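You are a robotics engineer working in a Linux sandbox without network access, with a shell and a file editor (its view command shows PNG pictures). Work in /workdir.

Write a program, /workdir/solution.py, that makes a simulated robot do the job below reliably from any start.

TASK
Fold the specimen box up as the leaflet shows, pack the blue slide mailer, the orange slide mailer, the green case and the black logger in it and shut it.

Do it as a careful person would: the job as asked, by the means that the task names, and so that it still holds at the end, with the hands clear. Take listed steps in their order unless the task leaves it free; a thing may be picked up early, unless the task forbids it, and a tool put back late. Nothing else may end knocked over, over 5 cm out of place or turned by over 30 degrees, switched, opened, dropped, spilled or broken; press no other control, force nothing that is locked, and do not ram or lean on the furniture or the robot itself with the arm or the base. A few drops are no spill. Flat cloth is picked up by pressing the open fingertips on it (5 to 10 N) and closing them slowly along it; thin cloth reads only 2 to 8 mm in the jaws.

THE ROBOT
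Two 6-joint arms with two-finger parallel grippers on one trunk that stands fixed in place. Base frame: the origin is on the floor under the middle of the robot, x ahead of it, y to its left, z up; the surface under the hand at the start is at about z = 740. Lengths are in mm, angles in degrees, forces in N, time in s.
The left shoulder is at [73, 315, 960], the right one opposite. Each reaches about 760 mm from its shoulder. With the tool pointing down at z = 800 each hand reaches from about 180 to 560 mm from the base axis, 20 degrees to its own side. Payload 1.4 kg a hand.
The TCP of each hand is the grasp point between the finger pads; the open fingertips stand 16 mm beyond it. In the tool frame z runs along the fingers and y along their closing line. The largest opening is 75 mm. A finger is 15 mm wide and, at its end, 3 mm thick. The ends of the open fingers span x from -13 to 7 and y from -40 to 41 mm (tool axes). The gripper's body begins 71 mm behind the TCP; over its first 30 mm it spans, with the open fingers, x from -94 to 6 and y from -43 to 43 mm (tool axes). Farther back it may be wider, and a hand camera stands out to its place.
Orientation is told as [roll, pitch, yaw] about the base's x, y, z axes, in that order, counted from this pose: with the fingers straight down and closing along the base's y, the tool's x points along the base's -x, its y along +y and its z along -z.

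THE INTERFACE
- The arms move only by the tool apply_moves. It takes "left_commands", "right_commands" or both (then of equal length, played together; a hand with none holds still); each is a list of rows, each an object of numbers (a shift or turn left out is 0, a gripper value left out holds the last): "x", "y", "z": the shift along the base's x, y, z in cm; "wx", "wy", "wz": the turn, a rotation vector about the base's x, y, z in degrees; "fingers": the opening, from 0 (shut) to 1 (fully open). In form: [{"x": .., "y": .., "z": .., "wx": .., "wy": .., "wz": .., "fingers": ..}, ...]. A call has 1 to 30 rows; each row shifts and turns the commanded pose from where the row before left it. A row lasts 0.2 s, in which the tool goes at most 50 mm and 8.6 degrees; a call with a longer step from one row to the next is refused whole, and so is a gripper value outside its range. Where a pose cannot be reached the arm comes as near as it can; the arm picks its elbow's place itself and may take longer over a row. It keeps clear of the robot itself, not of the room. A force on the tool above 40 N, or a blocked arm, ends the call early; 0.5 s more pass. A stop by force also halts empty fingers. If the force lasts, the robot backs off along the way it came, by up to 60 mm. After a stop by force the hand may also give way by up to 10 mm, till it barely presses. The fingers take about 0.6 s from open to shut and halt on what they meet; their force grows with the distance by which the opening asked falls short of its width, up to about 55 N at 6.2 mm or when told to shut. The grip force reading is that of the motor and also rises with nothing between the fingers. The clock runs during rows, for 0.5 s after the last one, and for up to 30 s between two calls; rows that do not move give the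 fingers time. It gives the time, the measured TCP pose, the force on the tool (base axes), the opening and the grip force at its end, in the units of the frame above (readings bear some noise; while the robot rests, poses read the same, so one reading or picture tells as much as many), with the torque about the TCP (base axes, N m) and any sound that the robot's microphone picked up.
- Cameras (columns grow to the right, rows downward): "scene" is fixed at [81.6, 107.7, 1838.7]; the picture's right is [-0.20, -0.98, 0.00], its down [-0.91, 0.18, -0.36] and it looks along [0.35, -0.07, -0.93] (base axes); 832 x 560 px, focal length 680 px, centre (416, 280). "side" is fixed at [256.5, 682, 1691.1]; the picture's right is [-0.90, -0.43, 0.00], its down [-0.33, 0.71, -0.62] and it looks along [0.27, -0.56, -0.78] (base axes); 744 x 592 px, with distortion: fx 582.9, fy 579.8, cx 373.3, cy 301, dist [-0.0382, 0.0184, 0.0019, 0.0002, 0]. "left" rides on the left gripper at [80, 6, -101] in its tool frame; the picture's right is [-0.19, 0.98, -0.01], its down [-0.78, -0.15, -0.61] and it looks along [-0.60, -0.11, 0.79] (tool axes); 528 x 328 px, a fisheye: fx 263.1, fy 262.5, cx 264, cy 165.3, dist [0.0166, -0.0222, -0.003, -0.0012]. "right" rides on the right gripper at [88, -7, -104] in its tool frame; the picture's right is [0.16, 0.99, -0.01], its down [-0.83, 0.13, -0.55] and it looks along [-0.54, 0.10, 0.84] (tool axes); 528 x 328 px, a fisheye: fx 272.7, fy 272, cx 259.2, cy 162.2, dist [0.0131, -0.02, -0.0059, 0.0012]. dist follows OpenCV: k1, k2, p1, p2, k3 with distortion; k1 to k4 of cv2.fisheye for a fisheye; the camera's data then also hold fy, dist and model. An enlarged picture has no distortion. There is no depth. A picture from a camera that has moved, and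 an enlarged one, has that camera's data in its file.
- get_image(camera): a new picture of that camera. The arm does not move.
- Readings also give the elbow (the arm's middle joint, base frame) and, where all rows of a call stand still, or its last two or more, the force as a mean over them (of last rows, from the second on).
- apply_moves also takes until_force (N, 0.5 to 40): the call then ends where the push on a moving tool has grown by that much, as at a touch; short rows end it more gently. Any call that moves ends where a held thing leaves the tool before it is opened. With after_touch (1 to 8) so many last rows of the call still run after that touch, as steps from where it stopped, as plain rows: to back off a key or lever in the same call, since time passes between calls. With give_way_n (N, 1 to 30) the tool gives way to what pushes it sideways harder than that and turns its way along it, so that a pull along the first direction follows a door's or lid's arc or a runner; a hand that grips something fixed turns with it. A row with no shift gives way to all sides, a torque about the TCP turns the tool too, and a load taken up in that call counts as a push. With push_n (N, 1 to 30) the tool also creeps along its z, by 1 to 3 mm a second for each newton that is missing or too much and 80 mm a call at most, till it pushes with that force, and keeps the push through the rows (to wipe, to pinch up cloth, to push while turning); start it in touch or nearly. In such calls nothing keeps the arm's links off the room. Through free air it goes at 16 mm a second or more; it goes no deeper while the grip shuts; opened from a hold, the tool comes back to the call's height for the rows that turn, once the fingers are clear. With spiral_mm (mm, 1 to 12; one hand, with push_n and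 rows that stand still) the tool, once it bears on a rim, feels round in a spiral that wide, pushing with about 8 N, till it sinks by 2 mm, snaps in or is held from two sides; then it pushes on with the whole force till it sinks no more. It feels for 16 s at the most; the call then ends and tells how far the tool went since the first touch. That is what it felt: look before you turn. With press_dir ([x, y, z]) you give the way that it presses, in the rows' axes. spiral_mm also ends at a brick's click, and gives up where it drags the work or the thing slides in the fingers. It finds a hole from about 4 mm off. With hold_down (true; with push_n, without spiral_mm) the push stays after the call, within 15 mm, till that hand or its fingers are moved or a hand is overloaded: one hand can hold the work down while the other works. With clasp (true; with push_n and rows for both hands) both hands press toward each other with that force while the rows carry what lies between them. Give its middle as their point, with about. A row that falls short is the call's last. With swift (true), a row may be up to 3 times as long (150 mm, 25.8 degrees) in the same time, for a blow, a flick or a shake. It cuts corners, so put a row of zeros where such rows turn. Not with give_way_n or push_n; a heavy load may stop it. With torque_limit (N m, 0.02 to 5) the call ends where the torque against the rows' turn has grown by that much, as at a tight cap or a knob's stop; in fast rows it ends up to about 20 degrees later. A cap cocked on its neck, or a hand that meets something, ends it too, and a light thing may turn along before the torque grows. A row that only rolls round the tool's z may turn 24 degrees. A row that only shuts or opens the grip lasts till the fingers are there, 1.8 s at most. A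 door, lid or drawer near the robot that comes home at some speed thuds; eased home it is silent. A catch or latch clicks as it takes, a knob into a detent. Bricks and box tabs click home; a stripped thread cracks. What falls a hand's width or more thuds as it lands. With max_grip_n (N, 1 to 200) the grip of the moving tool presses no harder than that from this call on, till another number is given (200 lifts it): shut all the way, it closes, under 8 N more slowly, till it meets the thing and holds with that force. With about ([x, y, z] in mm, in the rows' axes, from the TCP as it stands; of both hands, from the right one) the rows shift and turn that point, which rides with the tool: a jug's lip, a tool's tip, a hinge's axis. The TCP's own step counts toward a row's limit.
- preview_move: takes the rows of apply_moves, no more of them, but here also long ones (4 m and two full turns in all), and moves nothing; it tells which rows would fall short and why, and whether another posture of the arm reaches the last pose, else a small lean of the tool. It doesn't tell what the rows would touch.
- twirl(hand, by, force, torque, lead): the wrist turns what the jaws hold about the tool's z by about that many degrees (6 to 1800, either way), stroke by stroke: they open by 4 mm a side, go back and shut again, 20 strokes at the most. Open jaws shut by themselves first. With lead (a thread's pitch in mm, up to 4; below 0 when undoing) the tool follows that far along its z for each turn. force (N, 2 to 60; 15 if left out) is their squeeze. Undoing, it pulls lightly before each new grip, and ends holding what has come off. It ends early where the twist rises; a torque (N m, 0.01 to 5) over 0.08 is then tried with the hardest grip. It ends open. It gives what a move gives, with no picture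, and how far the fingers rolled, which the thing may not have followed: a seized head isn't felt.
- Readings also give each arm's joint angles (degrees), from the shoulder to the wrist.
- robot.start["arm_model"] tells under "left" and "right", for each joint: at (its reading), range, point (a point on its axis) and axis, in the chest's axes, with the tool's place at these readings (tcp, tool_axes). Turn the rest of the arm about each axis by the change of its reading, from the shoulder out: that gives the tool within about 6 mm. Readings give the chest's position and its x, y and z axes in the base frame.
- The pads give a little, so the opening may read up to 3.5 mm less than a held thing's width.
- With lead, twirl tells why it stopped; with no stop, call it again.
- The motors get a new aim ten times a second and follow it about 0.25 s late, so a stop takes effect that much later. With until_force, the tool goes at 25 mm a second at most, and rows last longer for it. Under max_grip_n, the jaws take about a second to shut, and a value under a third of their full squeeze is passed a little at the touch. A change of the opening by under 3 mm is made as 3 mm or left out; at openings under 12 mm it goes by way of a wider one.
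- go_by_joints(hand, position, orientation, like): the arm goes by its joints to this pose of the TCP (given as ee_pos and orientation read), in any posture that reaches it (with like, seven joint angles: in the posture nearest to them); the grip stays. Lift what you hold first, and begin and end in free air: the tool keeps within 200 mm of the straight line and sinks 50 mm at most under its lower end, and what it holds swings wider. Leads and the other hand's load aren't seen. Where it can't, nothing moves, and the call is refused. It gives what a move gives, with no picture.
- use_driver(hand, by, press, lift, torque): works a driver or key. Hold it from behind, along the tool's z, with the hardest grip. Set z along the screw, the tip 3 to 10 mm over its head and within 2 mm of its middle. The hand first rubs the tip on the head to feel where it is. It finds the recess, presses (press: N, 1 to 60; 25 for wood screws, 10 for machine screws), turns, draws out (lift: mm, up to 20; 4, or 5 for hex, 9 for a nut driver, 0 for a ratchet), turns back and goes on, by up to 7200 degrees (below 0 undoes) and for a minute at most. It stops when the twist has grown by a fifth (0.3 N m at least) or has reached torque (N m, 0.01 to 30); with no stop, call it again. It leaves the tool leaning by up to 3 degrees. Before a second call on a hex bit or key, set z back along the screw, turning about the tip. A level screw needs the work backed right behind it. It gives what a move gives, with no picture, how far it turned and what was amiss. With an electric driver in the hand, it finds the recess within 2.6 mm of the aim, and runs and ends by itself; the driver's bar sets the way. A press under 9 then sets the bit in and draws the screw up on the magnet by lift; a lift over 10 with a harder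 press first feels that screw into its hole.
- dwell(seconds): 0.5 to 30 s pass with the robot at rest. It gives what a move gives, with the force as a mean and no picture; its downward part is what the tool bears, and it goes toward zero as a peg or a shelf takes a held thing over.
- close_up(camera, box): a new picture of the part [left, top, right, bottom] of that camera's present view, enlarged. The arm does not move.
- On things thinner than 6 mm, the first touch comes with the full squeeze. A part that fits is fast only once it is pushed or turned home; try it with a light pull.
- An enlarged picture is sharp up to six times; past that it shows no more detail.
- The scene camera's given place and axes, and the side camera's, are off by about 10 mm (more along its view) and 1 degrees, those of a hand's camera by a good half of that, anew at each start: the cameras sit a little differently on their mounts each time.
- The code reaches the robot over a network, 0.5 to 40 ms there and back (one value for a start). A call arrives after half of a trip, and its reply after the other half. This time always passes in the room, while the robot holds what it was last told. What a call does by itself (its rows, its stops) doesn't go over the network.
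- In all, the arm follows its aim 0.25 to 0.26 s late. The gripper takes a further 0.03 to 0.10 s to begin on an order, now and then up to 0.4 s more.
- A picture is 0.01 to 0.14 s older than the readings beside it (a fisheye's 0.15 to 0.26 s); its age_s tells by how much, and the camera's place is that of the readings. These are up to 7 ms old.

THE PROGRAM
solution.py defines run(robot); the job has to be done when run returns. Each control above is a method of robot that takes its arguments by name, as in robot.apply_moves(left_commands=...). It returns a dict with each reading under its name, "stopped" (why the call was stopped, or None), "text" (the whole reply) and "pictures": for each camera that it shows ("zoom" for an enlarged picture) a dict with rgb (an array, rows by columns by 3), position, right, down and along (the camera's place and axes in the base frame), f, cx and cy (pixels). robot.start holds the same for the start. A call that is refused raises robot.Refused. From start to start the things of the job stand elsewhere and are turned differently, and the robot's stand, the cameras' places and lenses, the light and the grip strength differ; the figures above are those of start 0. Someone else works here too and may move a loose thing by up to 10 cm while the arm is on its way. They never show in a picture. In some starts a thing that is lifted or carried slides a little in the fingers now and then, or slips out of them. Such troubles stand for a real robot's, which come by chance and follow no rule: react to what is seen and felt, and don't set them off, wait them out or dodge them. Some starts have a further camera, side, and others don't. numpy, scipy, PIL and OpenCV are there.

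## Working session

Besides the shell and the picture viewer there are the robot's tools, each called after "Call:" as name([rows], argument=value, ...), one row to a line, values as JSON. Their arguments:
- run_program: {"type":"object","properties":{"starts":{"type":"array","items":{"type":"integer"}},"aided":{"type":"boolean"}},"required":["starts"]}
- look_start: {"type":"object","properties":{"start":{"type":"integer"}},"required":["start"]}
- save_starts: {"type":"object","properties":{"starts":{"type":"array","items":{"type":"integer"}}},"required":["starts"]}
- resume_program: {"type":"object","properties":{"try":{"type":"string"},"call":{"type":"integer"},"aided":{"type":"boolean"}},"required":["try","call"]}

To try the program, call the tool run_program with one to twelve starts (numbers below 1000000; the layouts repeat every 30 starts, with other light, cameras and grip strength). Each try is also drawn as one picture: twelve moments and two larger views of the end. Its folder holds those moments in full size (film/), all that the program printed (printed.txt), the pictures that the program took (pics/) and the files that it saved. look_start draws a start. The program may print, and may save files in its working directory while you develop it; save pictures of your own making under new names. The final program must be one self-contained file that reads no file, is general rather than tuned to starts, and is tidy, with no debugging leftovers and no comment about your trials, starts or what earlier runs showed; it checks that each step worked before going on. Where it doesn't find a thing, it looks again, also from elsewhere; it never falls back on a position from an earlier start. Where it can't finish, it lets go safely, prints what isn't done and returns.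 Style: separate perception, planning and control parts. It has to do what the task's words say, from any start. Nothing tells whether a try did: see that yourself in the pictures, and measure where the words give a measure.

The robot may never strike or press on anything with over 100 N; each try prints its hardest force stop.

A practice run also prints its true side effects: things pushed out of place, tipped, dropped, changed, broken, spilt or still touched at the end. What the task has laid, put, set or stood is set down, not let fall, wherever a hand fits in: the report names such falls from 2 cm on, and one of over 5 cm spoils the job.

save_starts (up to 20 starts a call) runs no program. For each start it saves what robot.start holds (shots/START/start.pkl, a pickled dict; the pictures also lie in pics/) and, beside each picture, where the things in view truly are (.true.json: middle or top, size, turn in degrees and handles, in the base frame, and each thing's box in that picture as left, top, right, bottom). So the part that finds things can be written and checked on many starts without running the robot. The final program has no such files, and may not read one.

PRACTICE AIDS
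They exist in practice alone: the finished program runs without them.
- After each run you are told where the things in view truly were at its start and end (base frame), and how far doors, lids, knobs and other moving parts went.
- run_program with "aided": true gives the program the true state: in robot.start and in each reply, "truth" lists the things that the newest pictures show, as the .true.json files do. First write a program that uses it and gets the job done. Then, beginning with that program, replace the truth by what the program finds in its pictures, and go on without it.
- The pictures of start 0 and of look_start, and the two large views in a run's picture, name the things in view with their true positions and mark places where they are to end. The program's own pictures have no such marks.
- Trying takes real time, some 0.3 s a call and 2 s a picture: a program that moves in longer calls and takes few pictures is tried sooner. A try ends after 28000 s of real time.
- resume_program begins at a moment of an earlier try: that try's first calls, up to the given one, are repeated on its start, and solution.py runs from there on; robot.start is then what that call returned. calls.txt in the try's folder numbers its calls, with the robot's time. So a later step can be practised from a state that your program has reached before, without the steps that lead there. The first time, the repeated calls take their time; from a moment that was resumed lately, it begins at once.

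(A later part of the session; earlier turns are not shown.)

```bash
cd /workdir; cat src/d1_grips.py src/e_control.py; cat dev/harness.py; cat dev/stub
```

```text
# ======================================================================================
# Planning: grips on the card
# ======================================================================================


class Grip(namedtuple('Grip', 'panel point along camera')):
    """A pinch on a panel: place of the fingertips, their direction and the camera's side, in flat coordinates."""

    def on(self, box, force=(0, 0, 0)):
        return box.aim(self.point, self.along, self.camera, self.panel).pushing(force)


def leaning(direction, toward, angle):
    """The direction of fingers whose hand leans over toward one side."""
    return cos(angle) * direction - sin(angle) * toward


def wall_grip(name, end, lean, v=0.0, depth=29.0):
    """On a side wall, by the hand at that end of the box (1: the lid's, -1: the front)."""
    out = PANELS[name].out
    return Grip(name, (142.3 - depth) * out + v * V, leaning(-out, end * V, lean), end * V)


def ear_grip(name, lean=0.0):
    """On an ear's top edge. The wrist's range decides on which side the camera is."""
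    panel = PANELS[name]
    top = PANELS[panel.parent].out
    near = top @ U < 0
    point = 126 * top + (78.1 + (38 if near else 44)) * panel.out
    return Grip(name, point, leaning(-top, panel.out, lean), -panel.out if near else panel.out)


def wing_grip(name):
    """On a wing's front end."""
    out = PANELS[name].out
    return Grip(name, 113 * out + 243 * V, leaning(-out, V, 68), V - out)


NEAR_EDGE = vec(-142.3, 5, -CARD)                               # where a finger lifts the flat blank
FRONT_GRIP = Grip('front', vec(0, -105, 3.4), V, -U)            # on the finished, double front wall
FLAP_GRIP = Grip('flap', vec(-10, 305, 0), leaning(-V, -U, 45), -U)


def propped(flat, tool):
    """The state of a blank that stands on its far crease with its near wall in the fingers, and that grip."""
    tip, along = flat.local(tool.point()) - 91.5 * U, tool.R[:, 2] @ flat.R
    a, d = tip[::2], unit(along[::2])
    to_crease = -(a @ d) - np.sqrt(max((a @ d) ** 2 - a @ a + 183 ** 2, 0))
    to_crease = np.clip(to_crease, 10, 45)
    tipped = heading((a + to_crease * d) * (-1, 1))
    box = flat.tipped('far side', tipped).folded({'near side': heading(d * (1, -1)) - tipped})
    return box, wall_grip('near side', 1, np.degrees(np.arcsin(-along[1])), tip[1], 50.8 - to_crease)


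def buckled(lid):
    """The angles at which the lid's far end stands just behind the foot of the back wall, so that a push down bends the lid's crease."""
    return {'back': 84 - heading(vec(51 + 173 * cos(lid), 173 * sin(lid))), 'lid': lid, 'flap': 3}


def behind_lid(box, reach, push, down=None):
    """Aim and opening of a hand that pushes the back wall with one fingertip and has the other on the lid."""
    wall, lid = box.point(vec(0, 120, -3), 'back'), box.point(vec(0, 132.5 + reach, -3), 'lid')
    chord = (lid - wall) @ box.R
    lean, opening = min(heading(chord[1:] * (-1, 1)), 72), min(np.linalg.norm(chord) - 3, FULL_OPENING)
    R = tool_axes(box.way(leaning(leaning(-W, V, lean), -U, 12)), box.way(-U))
    lower_tip = TIP - np.sign(R[2, 1]) * (opening / 2 + CARD) * V
    return Aim.of(wall, R, lower_tip, box.way(vec(0, -push, -(reach / 30 if down is None else down)))), opening


def touching(hand, point, force=(0, 0, 0)):
    """Shut fingertips on a point, the hand leaning toward its shoulder as far as the reach needs."""
    inward = (shoulder(hand) - point) * vec(1, 1, 0)
    lean = np.interp(np.linalg.norm(inward), (380, 610, 690), (8, 38, 56))
    roll = np.interp(lean, (34, 54), (0, 68))
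    along = leaning(-W, unit(inward), lean)
    R = rot(SIDE[hand] * roll * along) @ tool_axes(along, inward)
    return Aim.of(point, R, TIP + 6 * U, force)


def springs_back_to(angle, held=0.0):
    """The angle that a crease keeps after it was held at another for so many seconds."""
    return np.interp(held, (0, 4, 12, 30), (0.54, 0.59, 0.61, 0.64)) * max(angle - 11, 0)
# ======================================================================================
# Control
# ======================================================================================

FRICTION_LAG = vec(0.35, 0.3, 0.35, 0.35, 0.4, 0.3)     # how far each joint trails its command
COMMAND_LOW = JOINT_LOW + vec(0, 0, ELBOW_CRANK + 6, 0, 0, 0)    # the elbow is never sent straight
ROW_SHIFT, ROW_TURN, ROWS_PER_CALL = 45.0, 8.0, 30
Command = namedtuple('Command', 'p R opening')


class Arm:
    """Turns true aims into commands for one soft, slightly misread arm."""

    def __init__(self, hand, reply):
        self.hand, self.model = hand, Kinematics(hand)
        self.opening, self.load = reply[hand + '_grip_width'], np.zeros((0, 3))
        self.rebase(reply)

    def rebase(self, reply):
        """Takes the place where the arm stands as its aim."""
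        self.sent = read_pose(reply, self.hand)
        self.lead, self.extra = np.zeros(6), np.zeros(3)
        self.q = self.joints(reply)
        self.aim = self.model.aim(self.q)

    def remodel(self, model):
        self.model, self.aim = model, model.aim(self.q)

    def joints(self, reply):
        return inverse(self.hand, *read_pose(reply, self.hand))[0]

    def command(self, aim):
        """The commanded pose and opening that bring the tool to an aim."""
        q, room = self.model.inverse(aim)
        if room < 0:
            raise Trouble(f'the {self.hand} hand cannot reach {aim.point().round()}')
        self.lead = np.clip(self.lead + 1.5 * (q - self.q), -FRICTION_LAG, FRICTION_LAG)
        self.q, self.aim, chain = q, aim, self.model.forward(q)
        bend = load_deflection(chain, aim) + load_deflection(chain, aim.pushing(self.extra))
        return Command(*forward(self.hand, np.clip(q + bend + self.lead, COMMAND_LOW, JOINT_HIGH))[:2], self.opening)

    def posture(self, q=None, opening=None):
        return Posture(self.model.forward(self.q if q is None else q), self.opening if opening is None else opening, self.load)


class Arms:
    """Moves both arms along aims and keeps the newest readings."""

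    def __init__(self, robot):
        self.robot, self.reply = robot, robot.start
        self.arm = {hand: Arm(hand, self.reply) for hand in HANDS}
        self.clicks = 0                         # how many have been heard so far

    def call(self, control, **arguments):
        try:
            reply = getattr(self.robot, control)(**arguments)
        except self.robot.Refused as refusal:
            raise Trouble(f'{control} was refused: {refusal}') from refusal
        if 'left_ee_pos' in reply:
            self.reply = reply
        self.clicks += sum(line.count('click') for line in reply['text'].splitlines() if line.startswith('heard'))
        return reply

    def aim(self, hand):
        return self.arm[hand].aim

    def where(self, hand):
        """Where the tool truly is."""
        return self.arm[hand].model.aim(self.arm[hand].joints(self.reply))

    def models(self):
        return {hand: arm.model for hand, arm in self.arm.items()}

    def postures(self):
        return [arm.posture(arm.joints(self.reply), self.width(hand)) for hand, arm in self.arm.items()]

    def width(self, hand):
        return self.reply[hand + '_grip_width']

    def force(self, hand):
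        return np.array(self.reply[hand + '_contact_force'], float)

    def wait(self, seconds):
        while seconds > 0:
            self.call('dwell', seconds=float(np.clip(seconds, 0.5, 30)))
            seconds -= 30

    def grip(self, hand, opening, rest=4, **options):
        self.move({hand: []}, {hand: opening}, rest=rest, **options)

    def insist(self, hand, way, most, tolerance=2.0):
        """Pushes harder along a direction, by `most` at the most, till the fingertips are at their aim."""
        aim, extra = self.aim(hand), 0.0
        for _ in range(6):
            short = (aim.point() - self.where(hand).point()) @ way
            if short < tolerance or extra >= most:
                break
            extra = min(extra + 0.5 + 0.3 * short, most)
            self.move({hand: [aim.pushing(aim.force + extra * way)]})
        return extra

    def settle(self, *hands, most=8.0, tolerance=2.0):
        """Finds the extra force that brings the fingertips to their aim. It stays on till `relax`."""
        for _ in range(4):
            misses = {hand: self.aim(hand).point() - self.where(hand).point() for hand in hands}
            if max(map(np.linalg.norm, misses.values())) < tolerance:
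                break
            for hand, miss in misses.items():
                arm = self.arm[hand]
                arm.extra = arm.extra + np.linalg.solve(compliance(arm.model.forward(arm.q)), miss)
                arm.extra *= min(1, most / np.linalg.norm(arm.extra))
            self.move({hand: [self.aim(hand)] for hand in hands})

    def squeeze(self, hand, way, stiffness, most, tolerance=1.5):
        """Like `settle` for two hands that press against each other, this one along a direction; only their distance counts.

        Returns how far what lies between them has slid that way.
        """
        other = HANDS[hand == 'left']
        for last in 6 * [False] + [True]:
            ahead, slid = ((self.where(h).point() - self.aim(h).point()) @ way for h in (hand, other))
            if last or abs(slid - ahead) < tolerance:
                return slid
            push = np.clip(self.arm[hand].extra @ way + np.clip(stiffness * (slid - ahead), -2.5, 2.5), -most, most)
            self.arm[hand].extra, self.arm[other].extra = push * way, -push * way
            self.move({h: [self.aim(h)] for h in HANDS})

    def relax(self, *hands):
        for hand in hands:
            self.arm[hand].extra = np.zeros(3)

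    def resync(self, hands=HANDS):
        """Makes the read pose the commanded one, which is not known exactly after a stop."""
        for hand in hands:
            reply = self.reply
            self.arm[hand].sent = read_pose(reply, hand)
            with suppress(Trouble):
                self.call('go_by_joints', hand=hand, position=list(reply[hand + '_ee_pos']),
                          orientation=list(reply[hand + '_orientation']), like=list(reply[hand + '_joint angles']))

    def move(self, paths, openings=None, speed=100.0, turning=35.0, rest=1, **options):
        """Plays lists of aims, the hands' k-th aims together. An opening is a number, or a list with one per aim.

        Card that slides off a finger is no reason to stop; a load that leaves the fingers is.
        """
        before = {hand: dict(vars(self.arm[hand])) for hand in paths}
        try:
            plan = self._plan(paths, openings or {}, speed, turning)
        except Trouble:
            for hand, state in before.items():
                vars(self.arm[hand]).update(state)
            raise
        still = plan[-1] if plan else {hand: Command(*self.arm[hand].sent, self.arm[hand].opening) for hand in paths}
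        self._play(plan + [still] * rest, any(len(self.arm[hand].load) for hand in paths), options)

    def _plan(self, paths, openings, speed, turning):
        plan, widths = [], {}
        for hand, width in openings.items():
            if np.ndim(width):
                widths[hand] = list(width)
            else:
                self.arm[hand].opening = width
        for k in range(max(len(path) for path in paths.values())):
            legs = {hand: (self.aim(hand), path[k] if k < len(path) else self.aim(hand)) for hand, path in paths.items()}
            ramps = {hand: (self.arm[hand].opening, w[min(k, len(w) - 1)]) for hand, w in widths.items()}
            count = max(self._rows_needed(a, b, speed, turning) for a, b in legs.values())
            for part in np.arange(1, count + 1) / count:
                for hand, (a, b) in ramps.items():
                    self.arm[hand].opening = a + (b - a) * part
                plan.append(self._commands({hand: a.blend(b, part) for hand, (a, b) in legs.items()}))
        return plan

    def _commands(self, aims):
        return {hand: self.arm[hand].command(aim) for hand, aim in aims.items()}

    @staticmethod
    def _rows_needed(a, b, speed, turning):
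        seconds = max(np.linalg.norm(b.point() - a.point()) / speed, np.linalg.norm(turn_of(b.R @ a.R.T)) / turning,
                      np.linalg.norm(b.force - a.force) / 15)
        return max(1, int(np.ceil(seconds / 0.2 - 0.1)))

    def _short_rows(self, plan):
        """The plan with steps put in wherever one is too long for a row."""
        short, last = [], {hand: self.arm[hand].sent for hand in plan[0]}
        for commands in plan:
            legs = {hand: (c.p - last[hand][0], turn_of(c.R @ last[hand][1].T)) for hand, c in commands.items()}
            count = int(max(max(np.linalg.norm(shift) / ROW_SHIFT, np.linalg.norm(turn) / ROW_TURN)
                            for shift, turn in legs.values())) + 1
            for part in np.arange(1, count + 1) / count:
                short.append({hand: Command(last[hand][0] + part * shift, rot(part * turn) @ last[hand][1], commands[hand].opening)
                              for hand, (shift, turn) in legs.items()})
            last = commands
        return short

    def _row(self, hand, command):
        p, R = self.arm[hand].sent
        self.arm[hand].sent = command[:2]
        values = (*(command.p - p) / 10, *turn_of(command.R @ R.T), np.clip(command.opening / FULL_OPENING, 0, 1))
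        return dict(zip(('x', 'y', 'z', 'wx', 'wy', 'wz', 'fingers'), map(float, values)))

    def _play(self, plan, laden, options):
        while plan:
            plan = self._short_rows(plan)
            part, hands = plan[:ROWS_PER_CALL], list(plan[0])
            rows = {hand + '_commands': [self._row(hand, commands[hand]) for commands in part] for hand in hands}
            reply = self.call('apply_moves', **rows, **options)
            stop = reply['stopped'] or ''
            if 'held thing left' in stop and not laden:
                idle = {hand: Command(*arm.sent, arm.opening) for hand, arm in self.arm.items()}
                row = re.search(r'row (\d+)', stop)
                done = min(int(row.group(1)) if row else len(part), len(plan) - 1)
                plan = [{**idle, **commands} for commands in plan[done:]]
                self.resync()
            elif stop or 'out of reach' in reply['text']:
                for hand in HANDS if stop else hands:
                    self.arm[hand].rebase(reply)
                    self.resync([hand])
                raise Trouble('a move ended early: ' + (stop or 'out of reach'))
            else:
                plan = plan[ROWS_PER_CALL:]
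"""practice harness: compares with truth, keeps state for resume, compact log"""
import lib
from lib import *
import pickle, sys, glob, traceback, time, io, os
TRUE={'front':'front wall','ridge':'wall top','inner':'inner wall','back':'back wall','lid':'lid','flap':'lid flap'}
def truename(n,mirror):
    if n in TRUE: return TRUE[n]
    s,r=n.split(' ',1); return ('right' if (s=='far')!=mirror else 'left')+' '+{'wing':'lid wing'}.get(r,r)
SHORT=lambda n:''.join(w[0] for w in n.split()) if ' ' in n else n
def tidy(o): return re.sub(r' +',' ',re.sub(r'\.0?([ \],])',r'\1',o)).replace('[ ','[').replace('-0 ','0 ').replace('-0]','0]')
class Spy:
    def __init__(s,robot): s.r=robot; s.start=robot.start; s.n=0; s.truth=robot.start.get('truth') or []; s.Refused=robot.Refused; s.pics=0; s.seen={}
    def __getattr__(s,name):
        def f(**k):
            r=getattr(s.r,name)(**k); s.n+=1
            if r.get('pictures'): s.pics+=1
            else: s.seen={}
            s.seen.update({t['name'].replace('specimen box ',''):t for t in r.get('truth') or []})
            snd=[l[:230] for l in r['text'].split('\n') if l.strip() and ('out of reach' in l or not l.startswith(('left','right','chest','clock')))] if name in('apply_moves','dwell') else 0
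            if snd: print(f'   [{s.n}]',snd)
            return r
        return f
def pack_view(v): return dict(R=v.R,t=v.t,focal=v.focal,centre=v.centre,fisheye=v.fisheye,rgb=cv2.imencode('.png',v.rgb.astype(np.uint8))[1],free=cv2.imencode('.png',v.free)[1])
def unpack_view(d):
    v=View(dict(right=d['R'][:,0],down=d['R'][:,1],along=d['R'][:,2],position=d['t'],f=d['focal'][0],fy=d['focal'][1],cx=d['centre'][0]+.5,cy=d['centre'][1]+.5,rgb=cv2.imdecode(d['rgb'],1)))
    v.fisheye=d['fisheye']; v.free=cv2.imdecode(d['free'],0); return v
class Dev:
    trust=False; snaps=True; gauge=None
D=Dev()
def true_angles(spy,box):
    T=spy.seen; m=np.linalg.det(box.R)<0
    return {n:T[truename(n,m)]['now'] for n in PANELS if n!='base' and truename(n,m) in T and 'now' in T[truename(n,m)]}
def to_work(p): return D.gauge[0]@vec(*p)+D.gauge[1]
def true_pose(spy,box):
    t=spy.seen.get('specimen box')
    if not t or D.gauge is None: return None,0
    return Box(D.gauge[0]@rot(t['yaw']*W)*vec(np.linalg.det(box.R),1,1),to_work(t['centre'])),t['tilt']
def head(s,tag): return f"[{s.arms.robot.n}|{s.arms.reply['clock']:.0f}s|p{s.arms.robot.pics}] {tag}:"
def note(s,tag,P=None,half=200,fit=None):
    spy,box=s.arms.robot,s.room.box
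    if tag=='see':
        A=true_angles(spy,box); tb,tilt=true_pose(spy,box); b=fit.box; o=head(s,'see')+' %d/%.2f'%agreement(fit)+f' v{len(P)}'
        if tb:
            sh,tu=tb.way_to(b)
            if np.linalg.norm(sh)>2 or abs(tu)>1.2 or tilt>1: o+=f' ERR {sh[:2].round()} {tu:.1f} tilt {tilt}'
        sh,tu=box.way_to(b)
        if np.linalg.norm(sh)>4 or abs(tu)>2: o+=f' moved {sh[:2].round()} {tu:.0f}'
        for n in PANEL_NAMES[1:]:
            if n in A and abs(A[n]-b.angles[n])>4: o+=f" {SHORT(n)}={b.angles[n]:.0f}!{A[n]:.0f}"
            elif abs(box.angles[n]-b.angles[n])>5 or half.get(n,0)>10 and abs(b.angles[n])>3: o+=f" {SHORT(n)}={b.angles[n]:.0f}"+('' if n in A else '?')
        print(tidy(o))
        pickle.dump(dict(views=[pack_view(v) for v in P],doubts=half,box=(box.R,box.t,box.angles),fit=(b.R,b.t,b.angles),true=tb and (tb.R,tb.t),A=A),open(f'see{spy.n:04d}.pkl','wb'))
        if D.trust: b.angles.update({n:a for n,a in A.items() if abs(a-b.angles[n])>4})
        return
    if D.snaps: s.look('scene',np.array([box.point(50*V+30*W) if P is None else P]),half*1.25)
    A=true_angles(spy,box); tb,tilt=true_pose(spy,box); o=head(s,tag)
    if tb:
        sh,tu=box.way_to(tb)
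        if np.linalg.norm(sh)>3 or abs(tu)>2: o+=f' off{sh[:2].round()} {tu:.0f}'
        if tilt>1: o+=f' t{tilt:.0f}'
    last=getattr(D,'last',{}); o+=''.join(f' {SHORT(n)}={a:.0f}' for n,a in A.items() if abs(a-last.get(n,0))>2); D.last={**last,**{n:a for n,a in A.items() if abs(a-last.get(n,0))>2}}
    for h in HANDS:
        a=s.arms.aim(h)
        if min(np.linalg.norm(a.p-parked(h,w).p) for w in(0,1))>5: o+=f" |{h[0]} e{(s.arms.where(h).point()-a.point()).round()} F{s.arms.force(h).round()} g{s.arms.width(h):.0f}"
    print(tidy(o))
def safe_note(*a,**k):
    try: note(*a,**k)
    except Trouble: raise
    except Exception: traceback.print_exc(limit=-1,file=sys.stdout)
Eyes.note=safe_note
class P_(pickle.Pickler):
    def persistent_id(s,o): return 'robot' if isinstance(o,Spy) else None
def dump(job):
    for v in [*job.eyes.told.values(),job.eyes.scene]: v.rgb=v.light=None; v._edge_maps={}
    f=io.BytesIO(); P_(f).dump((job,D.gauge,job.arms.robot.n,getattr(D,'last',{}))); import zlib; return zlib.compress(f.getvalue())
def restore(blob,spy):
    import zlib
    u=pickle.Unpickler(io.BytesIO(zlib.decompress(blob))); u.persistent_load=lambda i:spy; job,D.gauge,spy.n,D.last=u.load(); return job
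def key(r): return np.r_[r['left_ee_pos'],r['right_ee_pos'],r['left_orientation'],r['right_orientation']]
def mark(job,k,tag):
    D.hist.append(dict(clock=job.arms.reply['clock'],key=key(job.arms.reply),k=k,n=job.arms.robot.n,blob=dump(job))); pickle.dump(D.hist,open('hist.pkl','wb'))
    print(f'== {k} {tag}: call {job.arms.robot.n} ({time.time()-D.t0:.0f}s real)')
def go(robot,until=99,resume=None,trust=False,snaps=True):
    """resume=(run folder prefix, step number)"""
    sys.stdout=open('out.txt','w',buffering=1); spy=Spy(robot); D.trust,D.snaps,D.t0,D.hist=trust,snaps,time.time(),[]; k0=0
    try:
        if resume:
            H=pickle.load(open(glob.glob(f'/workdir/runs/{resume[0]}/hist.pkl')[0],'rb')); k0=resume[1]; D.hist=[h for h in H if h['k']<k0]
            job=restore([h for h in H if h['k']==k0][0]['blob'],spy)
        else:
            job=Job(spy); job.get_ready(); b=job.room.box; T=spy.seen
            if 'specimen box' in T:
                t=T['specimen box']; c=vec(*t['centre']); ys=[wrap(heading(vec(*T[n]['centre'])-c)-a-t['yaw']) for n,a in(('lid',90),('lid flap',90),('inner wall',-90)) if n in T]
                G=rot((heading(b.R[:,1])-90-t['yaw']-(np.mean(ys) if ys else 0))*W); D.gauge=G,b.t-G@c
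                print(tidy(f'box {b.t.round()} gauge {(b.t-c).round()} {heading(G[:,0]):.1f} edge {job.room.edge[0][0]:.0f} home {job.folder.home.t[0]:.0f} lid {job.folder.lid} items '+' '.join(str((k.middle-to_work(T[n]['centre'])).round()) for n,k in job.room.blocks.items() if n in T)))
        D.job=job
        for k,step in enumerate(job.steps()):
            if k<k0: continue
            mark(job,k,step.what)
            if k>=until: break
            job.achieve(step._replace(tries=min(step.tries,getattr(D,'tries',{}).get(k,99))))
        else: print('== DONE')
    except Exception: traceback.print_exc(limit=-3,file=sys.stdout)
#!/bin/bash
# stub "python statement(s)" -> solution.py practice stub
printf "import sys; sys.path.insert(0,'/workdir/dev')\nfrom harness import *\ndef run(robot):\n    %s\n" "$1" > /workdir/solution.py
cd /workdir/dev && python3 -c "import lib"
```

```bash
cd /workdir; cat dev/dry.py dev/t31.py dev/t32.py; cat dev/build.py
```

```text
"""offline run of the whole job with faked perception: code errors, reach, clearances.  python3 dry.py START [seed] [until]"""
import harness, lib, inspect, time
from harness import *
S=pickle.load(open('/workdir/pics/survey.pkl','rb')); O=pickle.load(open('/workdir/pics/starts.pkl','rb'))
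def boxblend(a,b,k):
    if a is b: return a
    w=turn_of(b.R@a.R.T); R=rot(w)
    if np.linalg.norm(w)<3: t=a.t+k*(b.t-a.t)
    else:
        ax=unit(w); d=b.t-R@a.t; dp=d-ax*(ax@d); c=np.linalg.lstsq(np.eye(3)-R,dp,rcond=1e-6)[0]; t=c+rot(k*w)@(a.t-c)+k*ax*(ax@d)
    return Box(rot(k*w)@a.R,t,{n:a.angles[n]+k*(b.angles[n]-a.angles[n]) for n in PANELS})
CN=['upper','elbow','fore','cuff','j5','j5b','cyl','body','body','stalk','cam']+['fing','fing','crank']*2
def pair(P):
    k=np.linspace(0,1,9)[:,None]; A,B=[p.ends[:,None,0]+(p.ends[:,None,1]-p.ends[:,None,0])*k for p in (P['left'],P['right'])]
    d=np.linalg.norm(A[:,None,:,None]-B[None,:,None,:],axis=-1).min((2,3))-CAPSULE_RADIUS[:,None]-CAPSULE_RADIUS
    i,j=np.unravel_index(d.argmin(),d.shape); return CN[i]+'/'+CN[j]

class Fake:
    class Refused(Exception): pass
    def __init__(s,n): s.start=pickle.load(open(f'/workdir/shots/{n}/start.pkl','rb')); s.clock=0
    def __getattr__(s,name):
        def f(**k):
            s.clock+=k.get('seconds',0)+.2*len(k.get('left_commands') or k.get('right_commands') or [])+.5*(name=='apply_moves'); P=s.start['pictures']
            pics={'get_image':P,'close_up':{'zoom':P.get(k.get('camera'))}}.get(name,{})
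            return {**s.start,'clock':s.clock,'stopped':None,'text':'','pictures':pics}
        return f
class T: cq={}; trace=[]; frames=[]; boxes=None; check=True
def frame_of(*names):
    f=sys._getframe()
    while f and f.f_code.co_name not in names: f=f.f_back
    return f
def width(s,h):
    f=frame_of('transfer')
    return f.f_locals['plan'].width if f and s.arm[h].opening==0 else max(s.arm[h].opening,2)
def commands(s,aims):
    out=real_commands(s,aims); T.cq.update({h:inverse(h,c.p,c.R)[0] for h,c in out.items()}); snap(s); return out
def snap(s): T.trace.append({h:(a.q,a.opening,T.cq.get(h,a.q)) for h,a in s.arm.items()})
def move(s,paths,*a,**k):
    flush(); T.before=T.job.room.box; f=frame_of('carry'); T.boxes=f and f.f_locals['boxes']; T.hands=list(paths); s.clicks+=1
    names=[]; f=sys._getframe(1)
    while len(names)<3:
        if f.f_code.co_name not in('move','grip','<lambda>'): names.append(f'{f.f_code.co_name}:{f.f_lineno}')
        f=f.f_back
    T.tag='<'.join(names); real_move(s,paths,*a,**k); snap(s)
def flush():
    Tr=T.trace; T.trace=[]
    if not Tr or not T.check or T.tag.startswith('travel'): return
    m={}; job=T.job; room=job.room
    def low(k,v,x=''):
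        if v<m.get(k,(1e9,))[0]: m[k]=(v,x)
    for i,t in enumerate(Tr):
        if i%2 and i<len(Tr)-1: continue
        k=min(1,(i+1)/max(1,len(Tr)-1)); b=T.boxes[max(0,int(round(k*len(T.boxes)))-1)] if T.boxes else boxblend(T.before,room.box,k)
        P={h:Posture(job.arms.arm[h].model.forward(q),o) for h,(q,o,_) in t.items()}; C={h:Posture(forward(h,c),o) for h,(q,o,c) in t.items()}; N={h:Posture(forward(h,q),o) for h,(q,o,c) in t.items()}
        for nm,Q in(('CC',C),('CN',dict(left=C['left'],right=N['right'])),('NC',dict(left=N['left'],right=C['right']))):
            g=Q['left'].gap_to_arm(Q['right'])-int(os.environ.get('GAP',0)); low(nm,g,pair(Q) if g<0 else '')
        for h in T.hands: low(h[0]+' Cplate',C[h].gap_to(PLATE,False)-14)
        g=P['left'].gap_to_arm(P['right'])-20; low('arms',g,pair(P) if g<0 else '')
        for h in T.hands:
            q=t[h][0]; mo=job.arms.arm[h].model; low(h[0]+' reach',mo.inverse(mo.aim(q))[1]-T.reach,tidy(str(q.round()))); low(h[0]+' plate',P[h].gap_to(PLATE,False)-20)
            c,r=P[h].balls(True); low(h[0]+' table',(c[:,2]-r)[r>0].min()-room.table-5)
            for n in PANELS: low(f'{h[0]} {n}',(b.block(n).distances(c)-r)[r>0].min())
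            for n,B in room.blocks.items():
                if n=='leaflet' or not T.tag.startswith(('transfer','set_down','pull','lift_off')): low(f'{h[0]} {n}',(B.distances(c)-r).min())
        for n,B in room.blocks.items():
            if n not in job.packer.packed and not frame_of('pack'): low(f'box {n}',b.distances(B.skin()).min()-3)
    bad={k:v for k,v in m.items() if v[0]<0}
    T.frames.append((T.tag,{h:(P[h],) for h in P},room.box))
    if bad: print('  !',len(T.frames)-1,T.tag,'|',', '.join(f'{k} {v[0]:.0f} {v[1]}' for k,v in bad.items()))
def ready(job):
    s=T.start; room=job.room; b=Box(*O[s]['tb']); room.table=b.t[2]-1.5; room.edge=S[s]['edge']; l=Block(*S[s]['leaflet']); R=l.R@rot(25*V); T.job=job
    room.blocks['leaflet']=Block(l.middle-l.R@(l.half*(1,0,1))+R@(l.half*(1,0,1)),l.half,R)
    for n,t in {**O.get(s*31+30,O[s])['items'],**O[s]['items']}.items(): room.blocks[n]=Block(vec(*t['centre'][:2],room.table+t['size'][2]/2),vec(*t['size'])/2,rot(t['yaw']*W))
    for k,n in enumerate(ITEM_SIZES): room.blocks.setdefault(n,Block(vec(420,480+70*k,room.table+9),ITEM_SIZES[n]/2,np.eye(3)))
    room.box=Box(b.R*vec(np.sign(b.R[1,1]),1,1),b.t); job.eyes.bare=vec(450,80,room.table)+grid((250,15),(560,15),(0,1))
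    rng=np.random.default_rng(T.seed)
    for h in HANDS: job.arms.arm[h].remodel(Kinematics(h,Kinematics.DOUBTS*rng.normal(size=18)*bool(T.seed)))
    if os.environ.get('MODELS'):
        old=restore(pickle.load(open(glob.glob('/workdir/runs/'+os.environ['MODELS']+'/hist.pkl')[0],'rb'))[0]['blob'],Spy(Fake(s))); D.gauge=None
        for h in HANDS: job.arms.arm[h].remodel(old.arms.arm[h].model)
    job.hands.park(*HANDS,wide=True); job.folder=Folder(job.hands,job.eyes)
real_commands,real_move=Arms._commands,Arms.move
Arms._commands,Arms.move,Arms.width,Arms.where,Arms.resync=commands,move,width,lambda s,h:s.aim(h).pushing(0*W),lambda *a:None
Arms.postures=lambda s:[a.posture() for a in s.arm.values()]
Job.get_ready=ready
lib.track=lambda box,views,doubts,*a,**k:Fit(box,views,None,None,None); harness.agreement=lib.agreement=lambda *a:(100,1.0)
lib.find_item=lambda view,table,name,*a:T.job.room.blocks.get(name); Eyes.table_colour=lambda *a:1
VIEWS={}
Eyes.take=lambda s,c,p=None:s.told[c]; Eyes.unmasked=lambda s,c,v:v; harness.pack_view=lambda v:None; harness.dump=lambda j:b''
def dry(start,seed=0,until=99,check=True,reach=6):
    T.start,T.seed,T.trace,T.frames,T.check,T.reach=start,seed,[],[],check,reach if not seed else 1; os.makedirs(f'/tmp/dry{os.getpid()}',exist_ok=True); os.chdir(f'/tmp/dry{os.getpid()}'); out=sys.stdout
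    go(Fake(start),until); flush(); sys.stdout=out; L=open('out.txt').read().split('\n')
    print(f'# {start}/{seed} {T.job.arms.reply["clock"]:.0f}s'); print('\n'.join(l[:230] for l in L if l and not l.startswith(('[','== ')) or 'DONE' in l))
def draw(frames,path='/workdir/pics/m.png',cols=4,S=0.62):
    ims=[]
    for tag,t,b in frames:
        im=np.full((660,430,3),255,np.uint8)
        for k,f in enumerate((lambda P:np.stack([215-P[...,1]*S,330-(P[...,0]-130)*S],-1),lambda P:np.stack([215-P[...,1]*S,650-(P[...,2]-730)*S],-1))):
            for h,col in(('left',(200,120,0)),('right',(0,120,220))):
                P=t[h][0]; ov=im.copy()
                for e,r in list(zip(P.ends,CAPSULE_RADIUS))[2:FINGERS_FROM]: a,c=f(e).astype(int); cv2.line(ov,tuple(a),tuple(c),col,int(2*r*S))
                for g in np.split(P.fingers,2): cv2.fillConvexPoly(ov,cv2.convexHull(f(g).astype(np.int32)),(40,40,40))
                im=cv2.addWeighted(im,.6,ov,.4,0)
            for n,p in PANELS.items(): cv2.polylines(im,[f(b.point(np.c_[p.outline,np.zeros(len(p.outline))],n)).astype(np.int32)],True,(0,130,0),1,cv2.LINE_AA)
        cv2.line(im,(0,311),(430,311),(0,0,255),1); cv2.putText(im,tag,(4,12),0,.45,(0,0,0)); ims.append(im)
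    while len(ims)%cols: ims.append(0*im+255)
    cv2.imwrite(path,np.vstack([np.hstack(ims[i:i+cols]) for i in range(0,len(ims),cols)]))
if __name__=='__main__': dry(*map(int,sys.argv[1:]))
from see import *
S=pickle.load(open('/workdir/pics/survey.pkl','rb')); M={n:[] for n in ITEM_SIZES}; E=[]
for s in ALL:
    v,b,items=start_view(s); room=Room(); room.box=b; room.table=b.t[2]-1.5; room.edge=S[s]['edge']
    e=Eyes.__new__(Eyes); e.room=room; t=e.table_colour(v,b.t+100*U)
    for n,it in items.items():
        c=vec(*it['centre']); 
        if not v.sees(c+grid((50,10),(50,10),(0,1))).all(): continue
        top=TopView(v,t,vec(500,60,room.table+18),(406,746),2.5); r,m=spot_item(top,n,room.inside_edge(top.points)>-5); M[n].append(round(float(m),2))
        o=outline_item(v,t,n,r.middle+r.half[2]*W)
        if o is None or np.linalg.norm(o.middle-c)>6: print(s,n,m,r.middle-c,o and o.middle-c)
for n in M: print(n,len(M[n]),sorted(M[n])[:6])
from see import *
S=pickle.load(open('/workdir/pics/survey.pkl','rb')); R=[]; n='black logger'
for s in ALL:
    v,b,items=start_view(s); room=Room(); room.box=b; room.table=b.t[2]-1.5; room.edge=S[s]['edge']
    e=Eyes.__new__(Eyes); e.room=room; t=e.table_colour(v,b.t+100*U)
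    if n not in items: continue
    c=vec(*items[n]['centre'])
    if not v.sees(c+grid((35,10),(35,10),(0,1))).all(): continue
    top=TopView(v,t,vec(500,60,room.table+18),(406,746),2.5); near=np.linalg.norm(top.points-c,axis=-1)<40; l=Block(*S[s]['leaflet'])
    m=spot_item(top,n,near)[1]; f=spot_item(top,n,~near&(room.inside_edge(top.points)>-5)&(l.distances(top.points)>5))[1]
    p=TopView(v,t,c+9*W,(70,70),.7); im=np.clip(v.colours(p.points)[...,::-1]*1.5,0,255).astype(np.uint8).copy(); cv2.putText(im,f'{s} {m:.2f} {f:.2f}',(2,12),0,.45,(0,255,255)); R.append((m,f,s,im))
R.sort(key=lambda r:r[0]); print([(r[2],round(float(r[0]),2)) for r in R[:8]],sorted(round(float(r[1]),2) for r in R)[-8:]); sheet([r[3] for r in R[:6]],6,200)
"""src/*.py -> solution.py without the practice notes"""
import glob,re,ast
parts=[''.join(l for l in open(f) if '.note(' not in l).strip('\n') for f in sorted(glob.glob('/workdir/src/*.py'))]
s='\n\n\n'.join(parts)+'\n'; ast.parse(s); open('/workdir/solution.py','w').write(s); print(len(s.splitlines()),'lines; longest',max(map(len,s.splitlines())))
```

```bash
cd /workdir; cat src/c_clearance.py; grep -n "class Block" -A32 src/a_geometry.py; cat dev/ed.py
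```

```text
# ======================================================================================
# Planning: clearances and paths through free air
# ======================================================================================

# Capsules (link, one end, other end, radius). Links: upper arm, forearm, wrist, hand, two fingers.
CAPSULES = [(0, (0, 0, 0), (264, 0, 0), 45), (1, (0, 0, 0), (15, 0, 55), 50), (1, (30, 0, 55), (252, 0, 0), 36),
            (2, (0, -15, 0), (0, 15, 0), 36), (2, (74, 0, 45), (74, 0, 75), 36), (2, (25, 0, 45), (50, 0, 70), 32),
            (3, (-44, 0, -166), (-44, 0, -95), 33), (3, (-80, 26, -76), (-8, 26, -76), 21),
            (3, (-80, -26, -76), (-8, -26, -76), 21), (3, (-14, 0, -115), (85, 0, -113), 10),
            (3, (95, 0, -112), (96, 0, -111), 22)]
CAPSULES += [(link, *c) for link in (4, 5) for c in (
    ((0, 2, 14), (0, 12, -55), 8), ((-10, 3, 5), (-50, 10, -45), 8), ((-85, 10, -60), (0, 15, -58), 15))]
CAPSULE_LINK = np.array([c[0] for c in CAPSULES])
CAPSULE_ENDS = np.array([c[1:3] for c in CAPSULES], float)
CAPSULE_RADIUS = np.array([c[3] for c in CAPSULES], float)
FINGERS_FROM = 11
PLATE = Block(vec(40, 0, 853), vec(122, 427, 42), np.eye(3))        # it carries the arms


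def finger_skin():
    """Points on one finger, its pad at y = 0."""
    points = []
    for depth in np.arange(0, 55, 4.0):
        back, front, thick = -6 - 0.94 * depth, 6 + 0.1 * depth, 3 + 0.3 * depth
        points += [(x, y, 17 - depth) for x in np.linspace(back, front, 4) for y in (0, thick)]
    return np.array(points)


FINGER_SKIN = finger_skin()


def link_frames(chain, opening):
    joints, across = chain.points[1:5], chain.axes[1]
    origins, frames = list(joints[:3]), []
    for a, b in zip(joints, joints[1:]):
        x = unit(b - a)
        frames.append(np.stack([x, across, cross(x, across)], 1))
    half = chain.R[:, 1] * opening / 2
    origins += [chain.p, chain.p + half, chain.p - half]
    frames += [chain.R, chain.R, chain.R * vec(1, -1, 1)]
    return np.array(origins), np.array(frames)


class Posture:
    """The space that an arm takes up, with points of its load in the tool frame."""

    def __init__(self, chain, opening, load=np.zeros((0, 3))):
        origins, frames = link_frames(chain, opening)
        self.ends = origins[CAPSULE_LINK, None] + np.einsum('kij,knj->kni', frames[CAPSULE_LINK], CAPSULE_ENDS)
        self.fingers = np.vstack([FINGER_SKIN @ frames[k].T + origins[k] for k in (4, 5)])
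        self.load = load @ chain.R.T + chain.p

    def balls(self, fine=True, whole=False):
        """Centres and radii of balls that fill the arm from the elbow on; with `fine`, the fingers' true skin is used."""
        keep = np.arange(len(CAPSULES)) > (-1 if whole else 1)
        if fine:
            keep[FINGERS_FROM:] = False
            keep[[-1, -4]] = True
        a, b = self.ends[keep, 0], self.ends[keep, 1]
        centres = (a + (b - a) * np.linspace(0, 1, 7)[:, None, None]).reshape(-1, 3)
        radii = np.tile(CAPSULE_RADIUS[keep], 7)
        if fine:
            return np.vstack([centres, self.fingers, self.load]), np.r_[radii, np.zeros(len(self.fingers) + len(self.load))]
        return centres, radii

    def gap_to_arm(self, other):
        a, c = self.ends[:, None, 0], other.ends[None, :, 0]
        d1, d2, r = self.ends[:, None, 1] - a, other.ends[None, :, 1] - c, a - c
        l1, l2, b = (d1 * d1).sum(-1), (d2 * d2).sum(-1), (d1 * d2).sum(-1)
        r1, r2 = (d1 * r).sum(-1), (d2 * r).sum(-1)
        s = np.clip((b * r2 - r1 * l2) / np.maximum(l1 * l2 - b * b, 1e-9), 0, 1)
        t = np.clip((b * s + r2) / l2, 0, 1)
        s = np.clip((b * t - r1) / l1, 0, 1)
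        distance = np.linalg.norm(r + d1 * s[..., None] - d2 * t[..., None], axis=-1)
        return (distance - CAPSULE_RADIUS[:, None] - CAPSULE_RADIUS).min()

    def gap_to(self, thing, fine=True):
        centres, radii = self.balls(fine)
        return (thing.distances(centres) - radii).min()

    def gap_to_level(self, height, fingers=True):
        centres, radii = self.balls()
        return (centres[:, 2] - radii)[fingers | (radii > 0)].min() - height


class Room:
    """What is known of the things around the arms."""

    def __init__(self):
        self.table = 740.0                      # height of the table top
        self.edge = None                        # a point on its near edge, and the way from there onto it
        self.box = None
        self.blocks = {}                        # the leaflet and the items, by name

    def inside_edge(self, points):
        return (points - self.edge[0]) @ self.edge[1]

    def gaps(self, posture, other):
        """For each obstacle, how much more room a travelling arm has than it needs."""
        gaps = [posture.gap_to_arm(other) - 28, posture.gap_to(PLATE, False) - 28, posture.gap_to_level(self.table) - 35]
        return np.array(gaps + [posture.gap_to(thing) - 20 for thing in (self.box, *self.blocks.values()) if thing is not None])


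def parked(hand, wide=False):
    """A pose at the robot's side from which the arm does not hide the box, or with `wide`, the table."""
    x, y = (110, 540) if wide else (260, 420)
    point = vec(x, y * SIDE[hand], 935)
    return Aim.of(point, tool_axes(-W, vec(-1, 0 if wide else 0.6 * SIDE[hand], 0)))


def joint_line(q0, q1, stride=1.0):
    count = int(np.ceil((np.abs(q1 - q0) / vec(4, 4, 4, 7, 7, 7)).max() / stride + 1e-6))
    return q0 + (q1 - q0) * np.linspace(0, 1, count + 1)[1:, None]


def free_path(model, q0, q1, gaps):
    """Joint angles along a way through free air, or None. Near its ends it may be as tight as they are."""
    def needed(q):
        return np.minimum(0, np.minimum(*(g - 3 + 0.5 * np.abs(q - end)[:3].max() for g, end in ends)))

    def clear(a, b):
        key = a.tobytes() + b.tobytes()
        if key not in known:
            known[key] = all((gaps(q) >= needed(q)).all() for q in chance.permutation(joint_line(a, b, 0.6)))
        return known[key]

    def retreats(q):
        aim = model.aim(q)
        inward = unit((shoulder(model.hand) - aim.p) * vec(1, 1, 0))
        found = [q]
        for back, up in ((0, 40), (60, 0), (0, 90), (70, 70), (0, 150)):
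            options = (model.inverse(aim.backed(back).shifted(up * W + pull * inward)) for pull in (0, 30, 60))
            found += [there for there, reach in options if reach > 6][:1]
        return found

    def length(route):
        return sum(len(joint_line(a, b)) for a, b in zip(route, route[1:]))

    known, ends, chance = {}, [(gaps(q0), q0), (gaps(q1), q1)], np.random.default_rng(0)
    rest = model.inverse(parked(model.hand))[0]
    pairs = [(a, b) for a in retreats(q0) for b in retreats(q1)]
    detours = (q0 + q1 + rest) / 3 + chance.normal(size=(60, 6)) * vec(20, 15, 15, 20, 20, 40)
    for middle in [[], [rest]] + [[q] for q in np.clip(detours, JOINT_LOW + 10, JOINT_HIGH - 10)]:
        for route in sorted(([q0, a, *middle, b, q1] for a, b in pairs), key=length):
            if all(clear(a, b) for a, b in zip(route, route[1:])):
                return np.vstack([joint_line(a, b) for a, b in zip(route, route[1:]) if a is not b])
    return None
86:class Block(namedtuple('Block', 'middle half R')):
87-    """A thing that is near enough to a cuboid."""
88-
89-    def skin(self):
90-        return self.middle + (grid((1, 0.5), (1, 1), (1, 1)) * self.half) @ self.R.T
91-
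92-    def distances(self, points):
93-        beyond = np.abs((points - self.middle) @ self.R) - self.half
94-        return np.linalg.norm(np.maximum(beyond, 0), axis=-1) + np.minimum(beyond.max(-1), 0)
95-
96-    def gap(self, other):
97-        return min(self.distances(other.skin()).min(), other.distances(self.skin()).min())
98-
99-
100-def tool_axes(along, camera):
101-    """Tool orientation with the fingers along a direction and the camera toward another."""
102-    z = unit(along)
103-    x = unit(camera - z * (camera @ z))
104-    return np.stack([x, cross(z, x), z], 1)
105-
106-
107-def read_pose(reply, hand):
108-    roll, pitch, yaw = reply[hand + '_orientation']
109-    R = rot(yaw * W) @ rot(pitch * V) @ rot(roll * U) @ np.diag([-1.0, 1, -1])
110-    return np.array(reply[hand + '_ee_pos'], float), R
111-
112-
113-def shoulder(hand):
114-    return vec(60, 300 * SIDE[hand], 960)
115-
116-
117-def inverse(hand, p, R):
118-    """Joint angles of a TCP pose, and how far the arm is from being stretched out."""
def sub(f,a,b):
    import glob
    f=glob.glob('/workdir/src/'+f+'*.py')[0] if '/' not in f else f
    s=open(f).read(); assert s.count(a)==1,(f,a,s.count(a)); open(f,'w').write(s.replace(a,b))
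def between(f,a,b,new):
    """replace from the start of a up to (not including) b"""
    import glob
    f=glob.glob('/workdir/src/'+f+'*.py')[0] if '/' not in f else f
    s=open(f).read(); assert s.count(a)==1,(f,a,s.count(a)); i=s.index(a); j=s.index(b,i+len(a)) if b else len(s); open(f,'w').write(s[:i]+new+s[j:])
```

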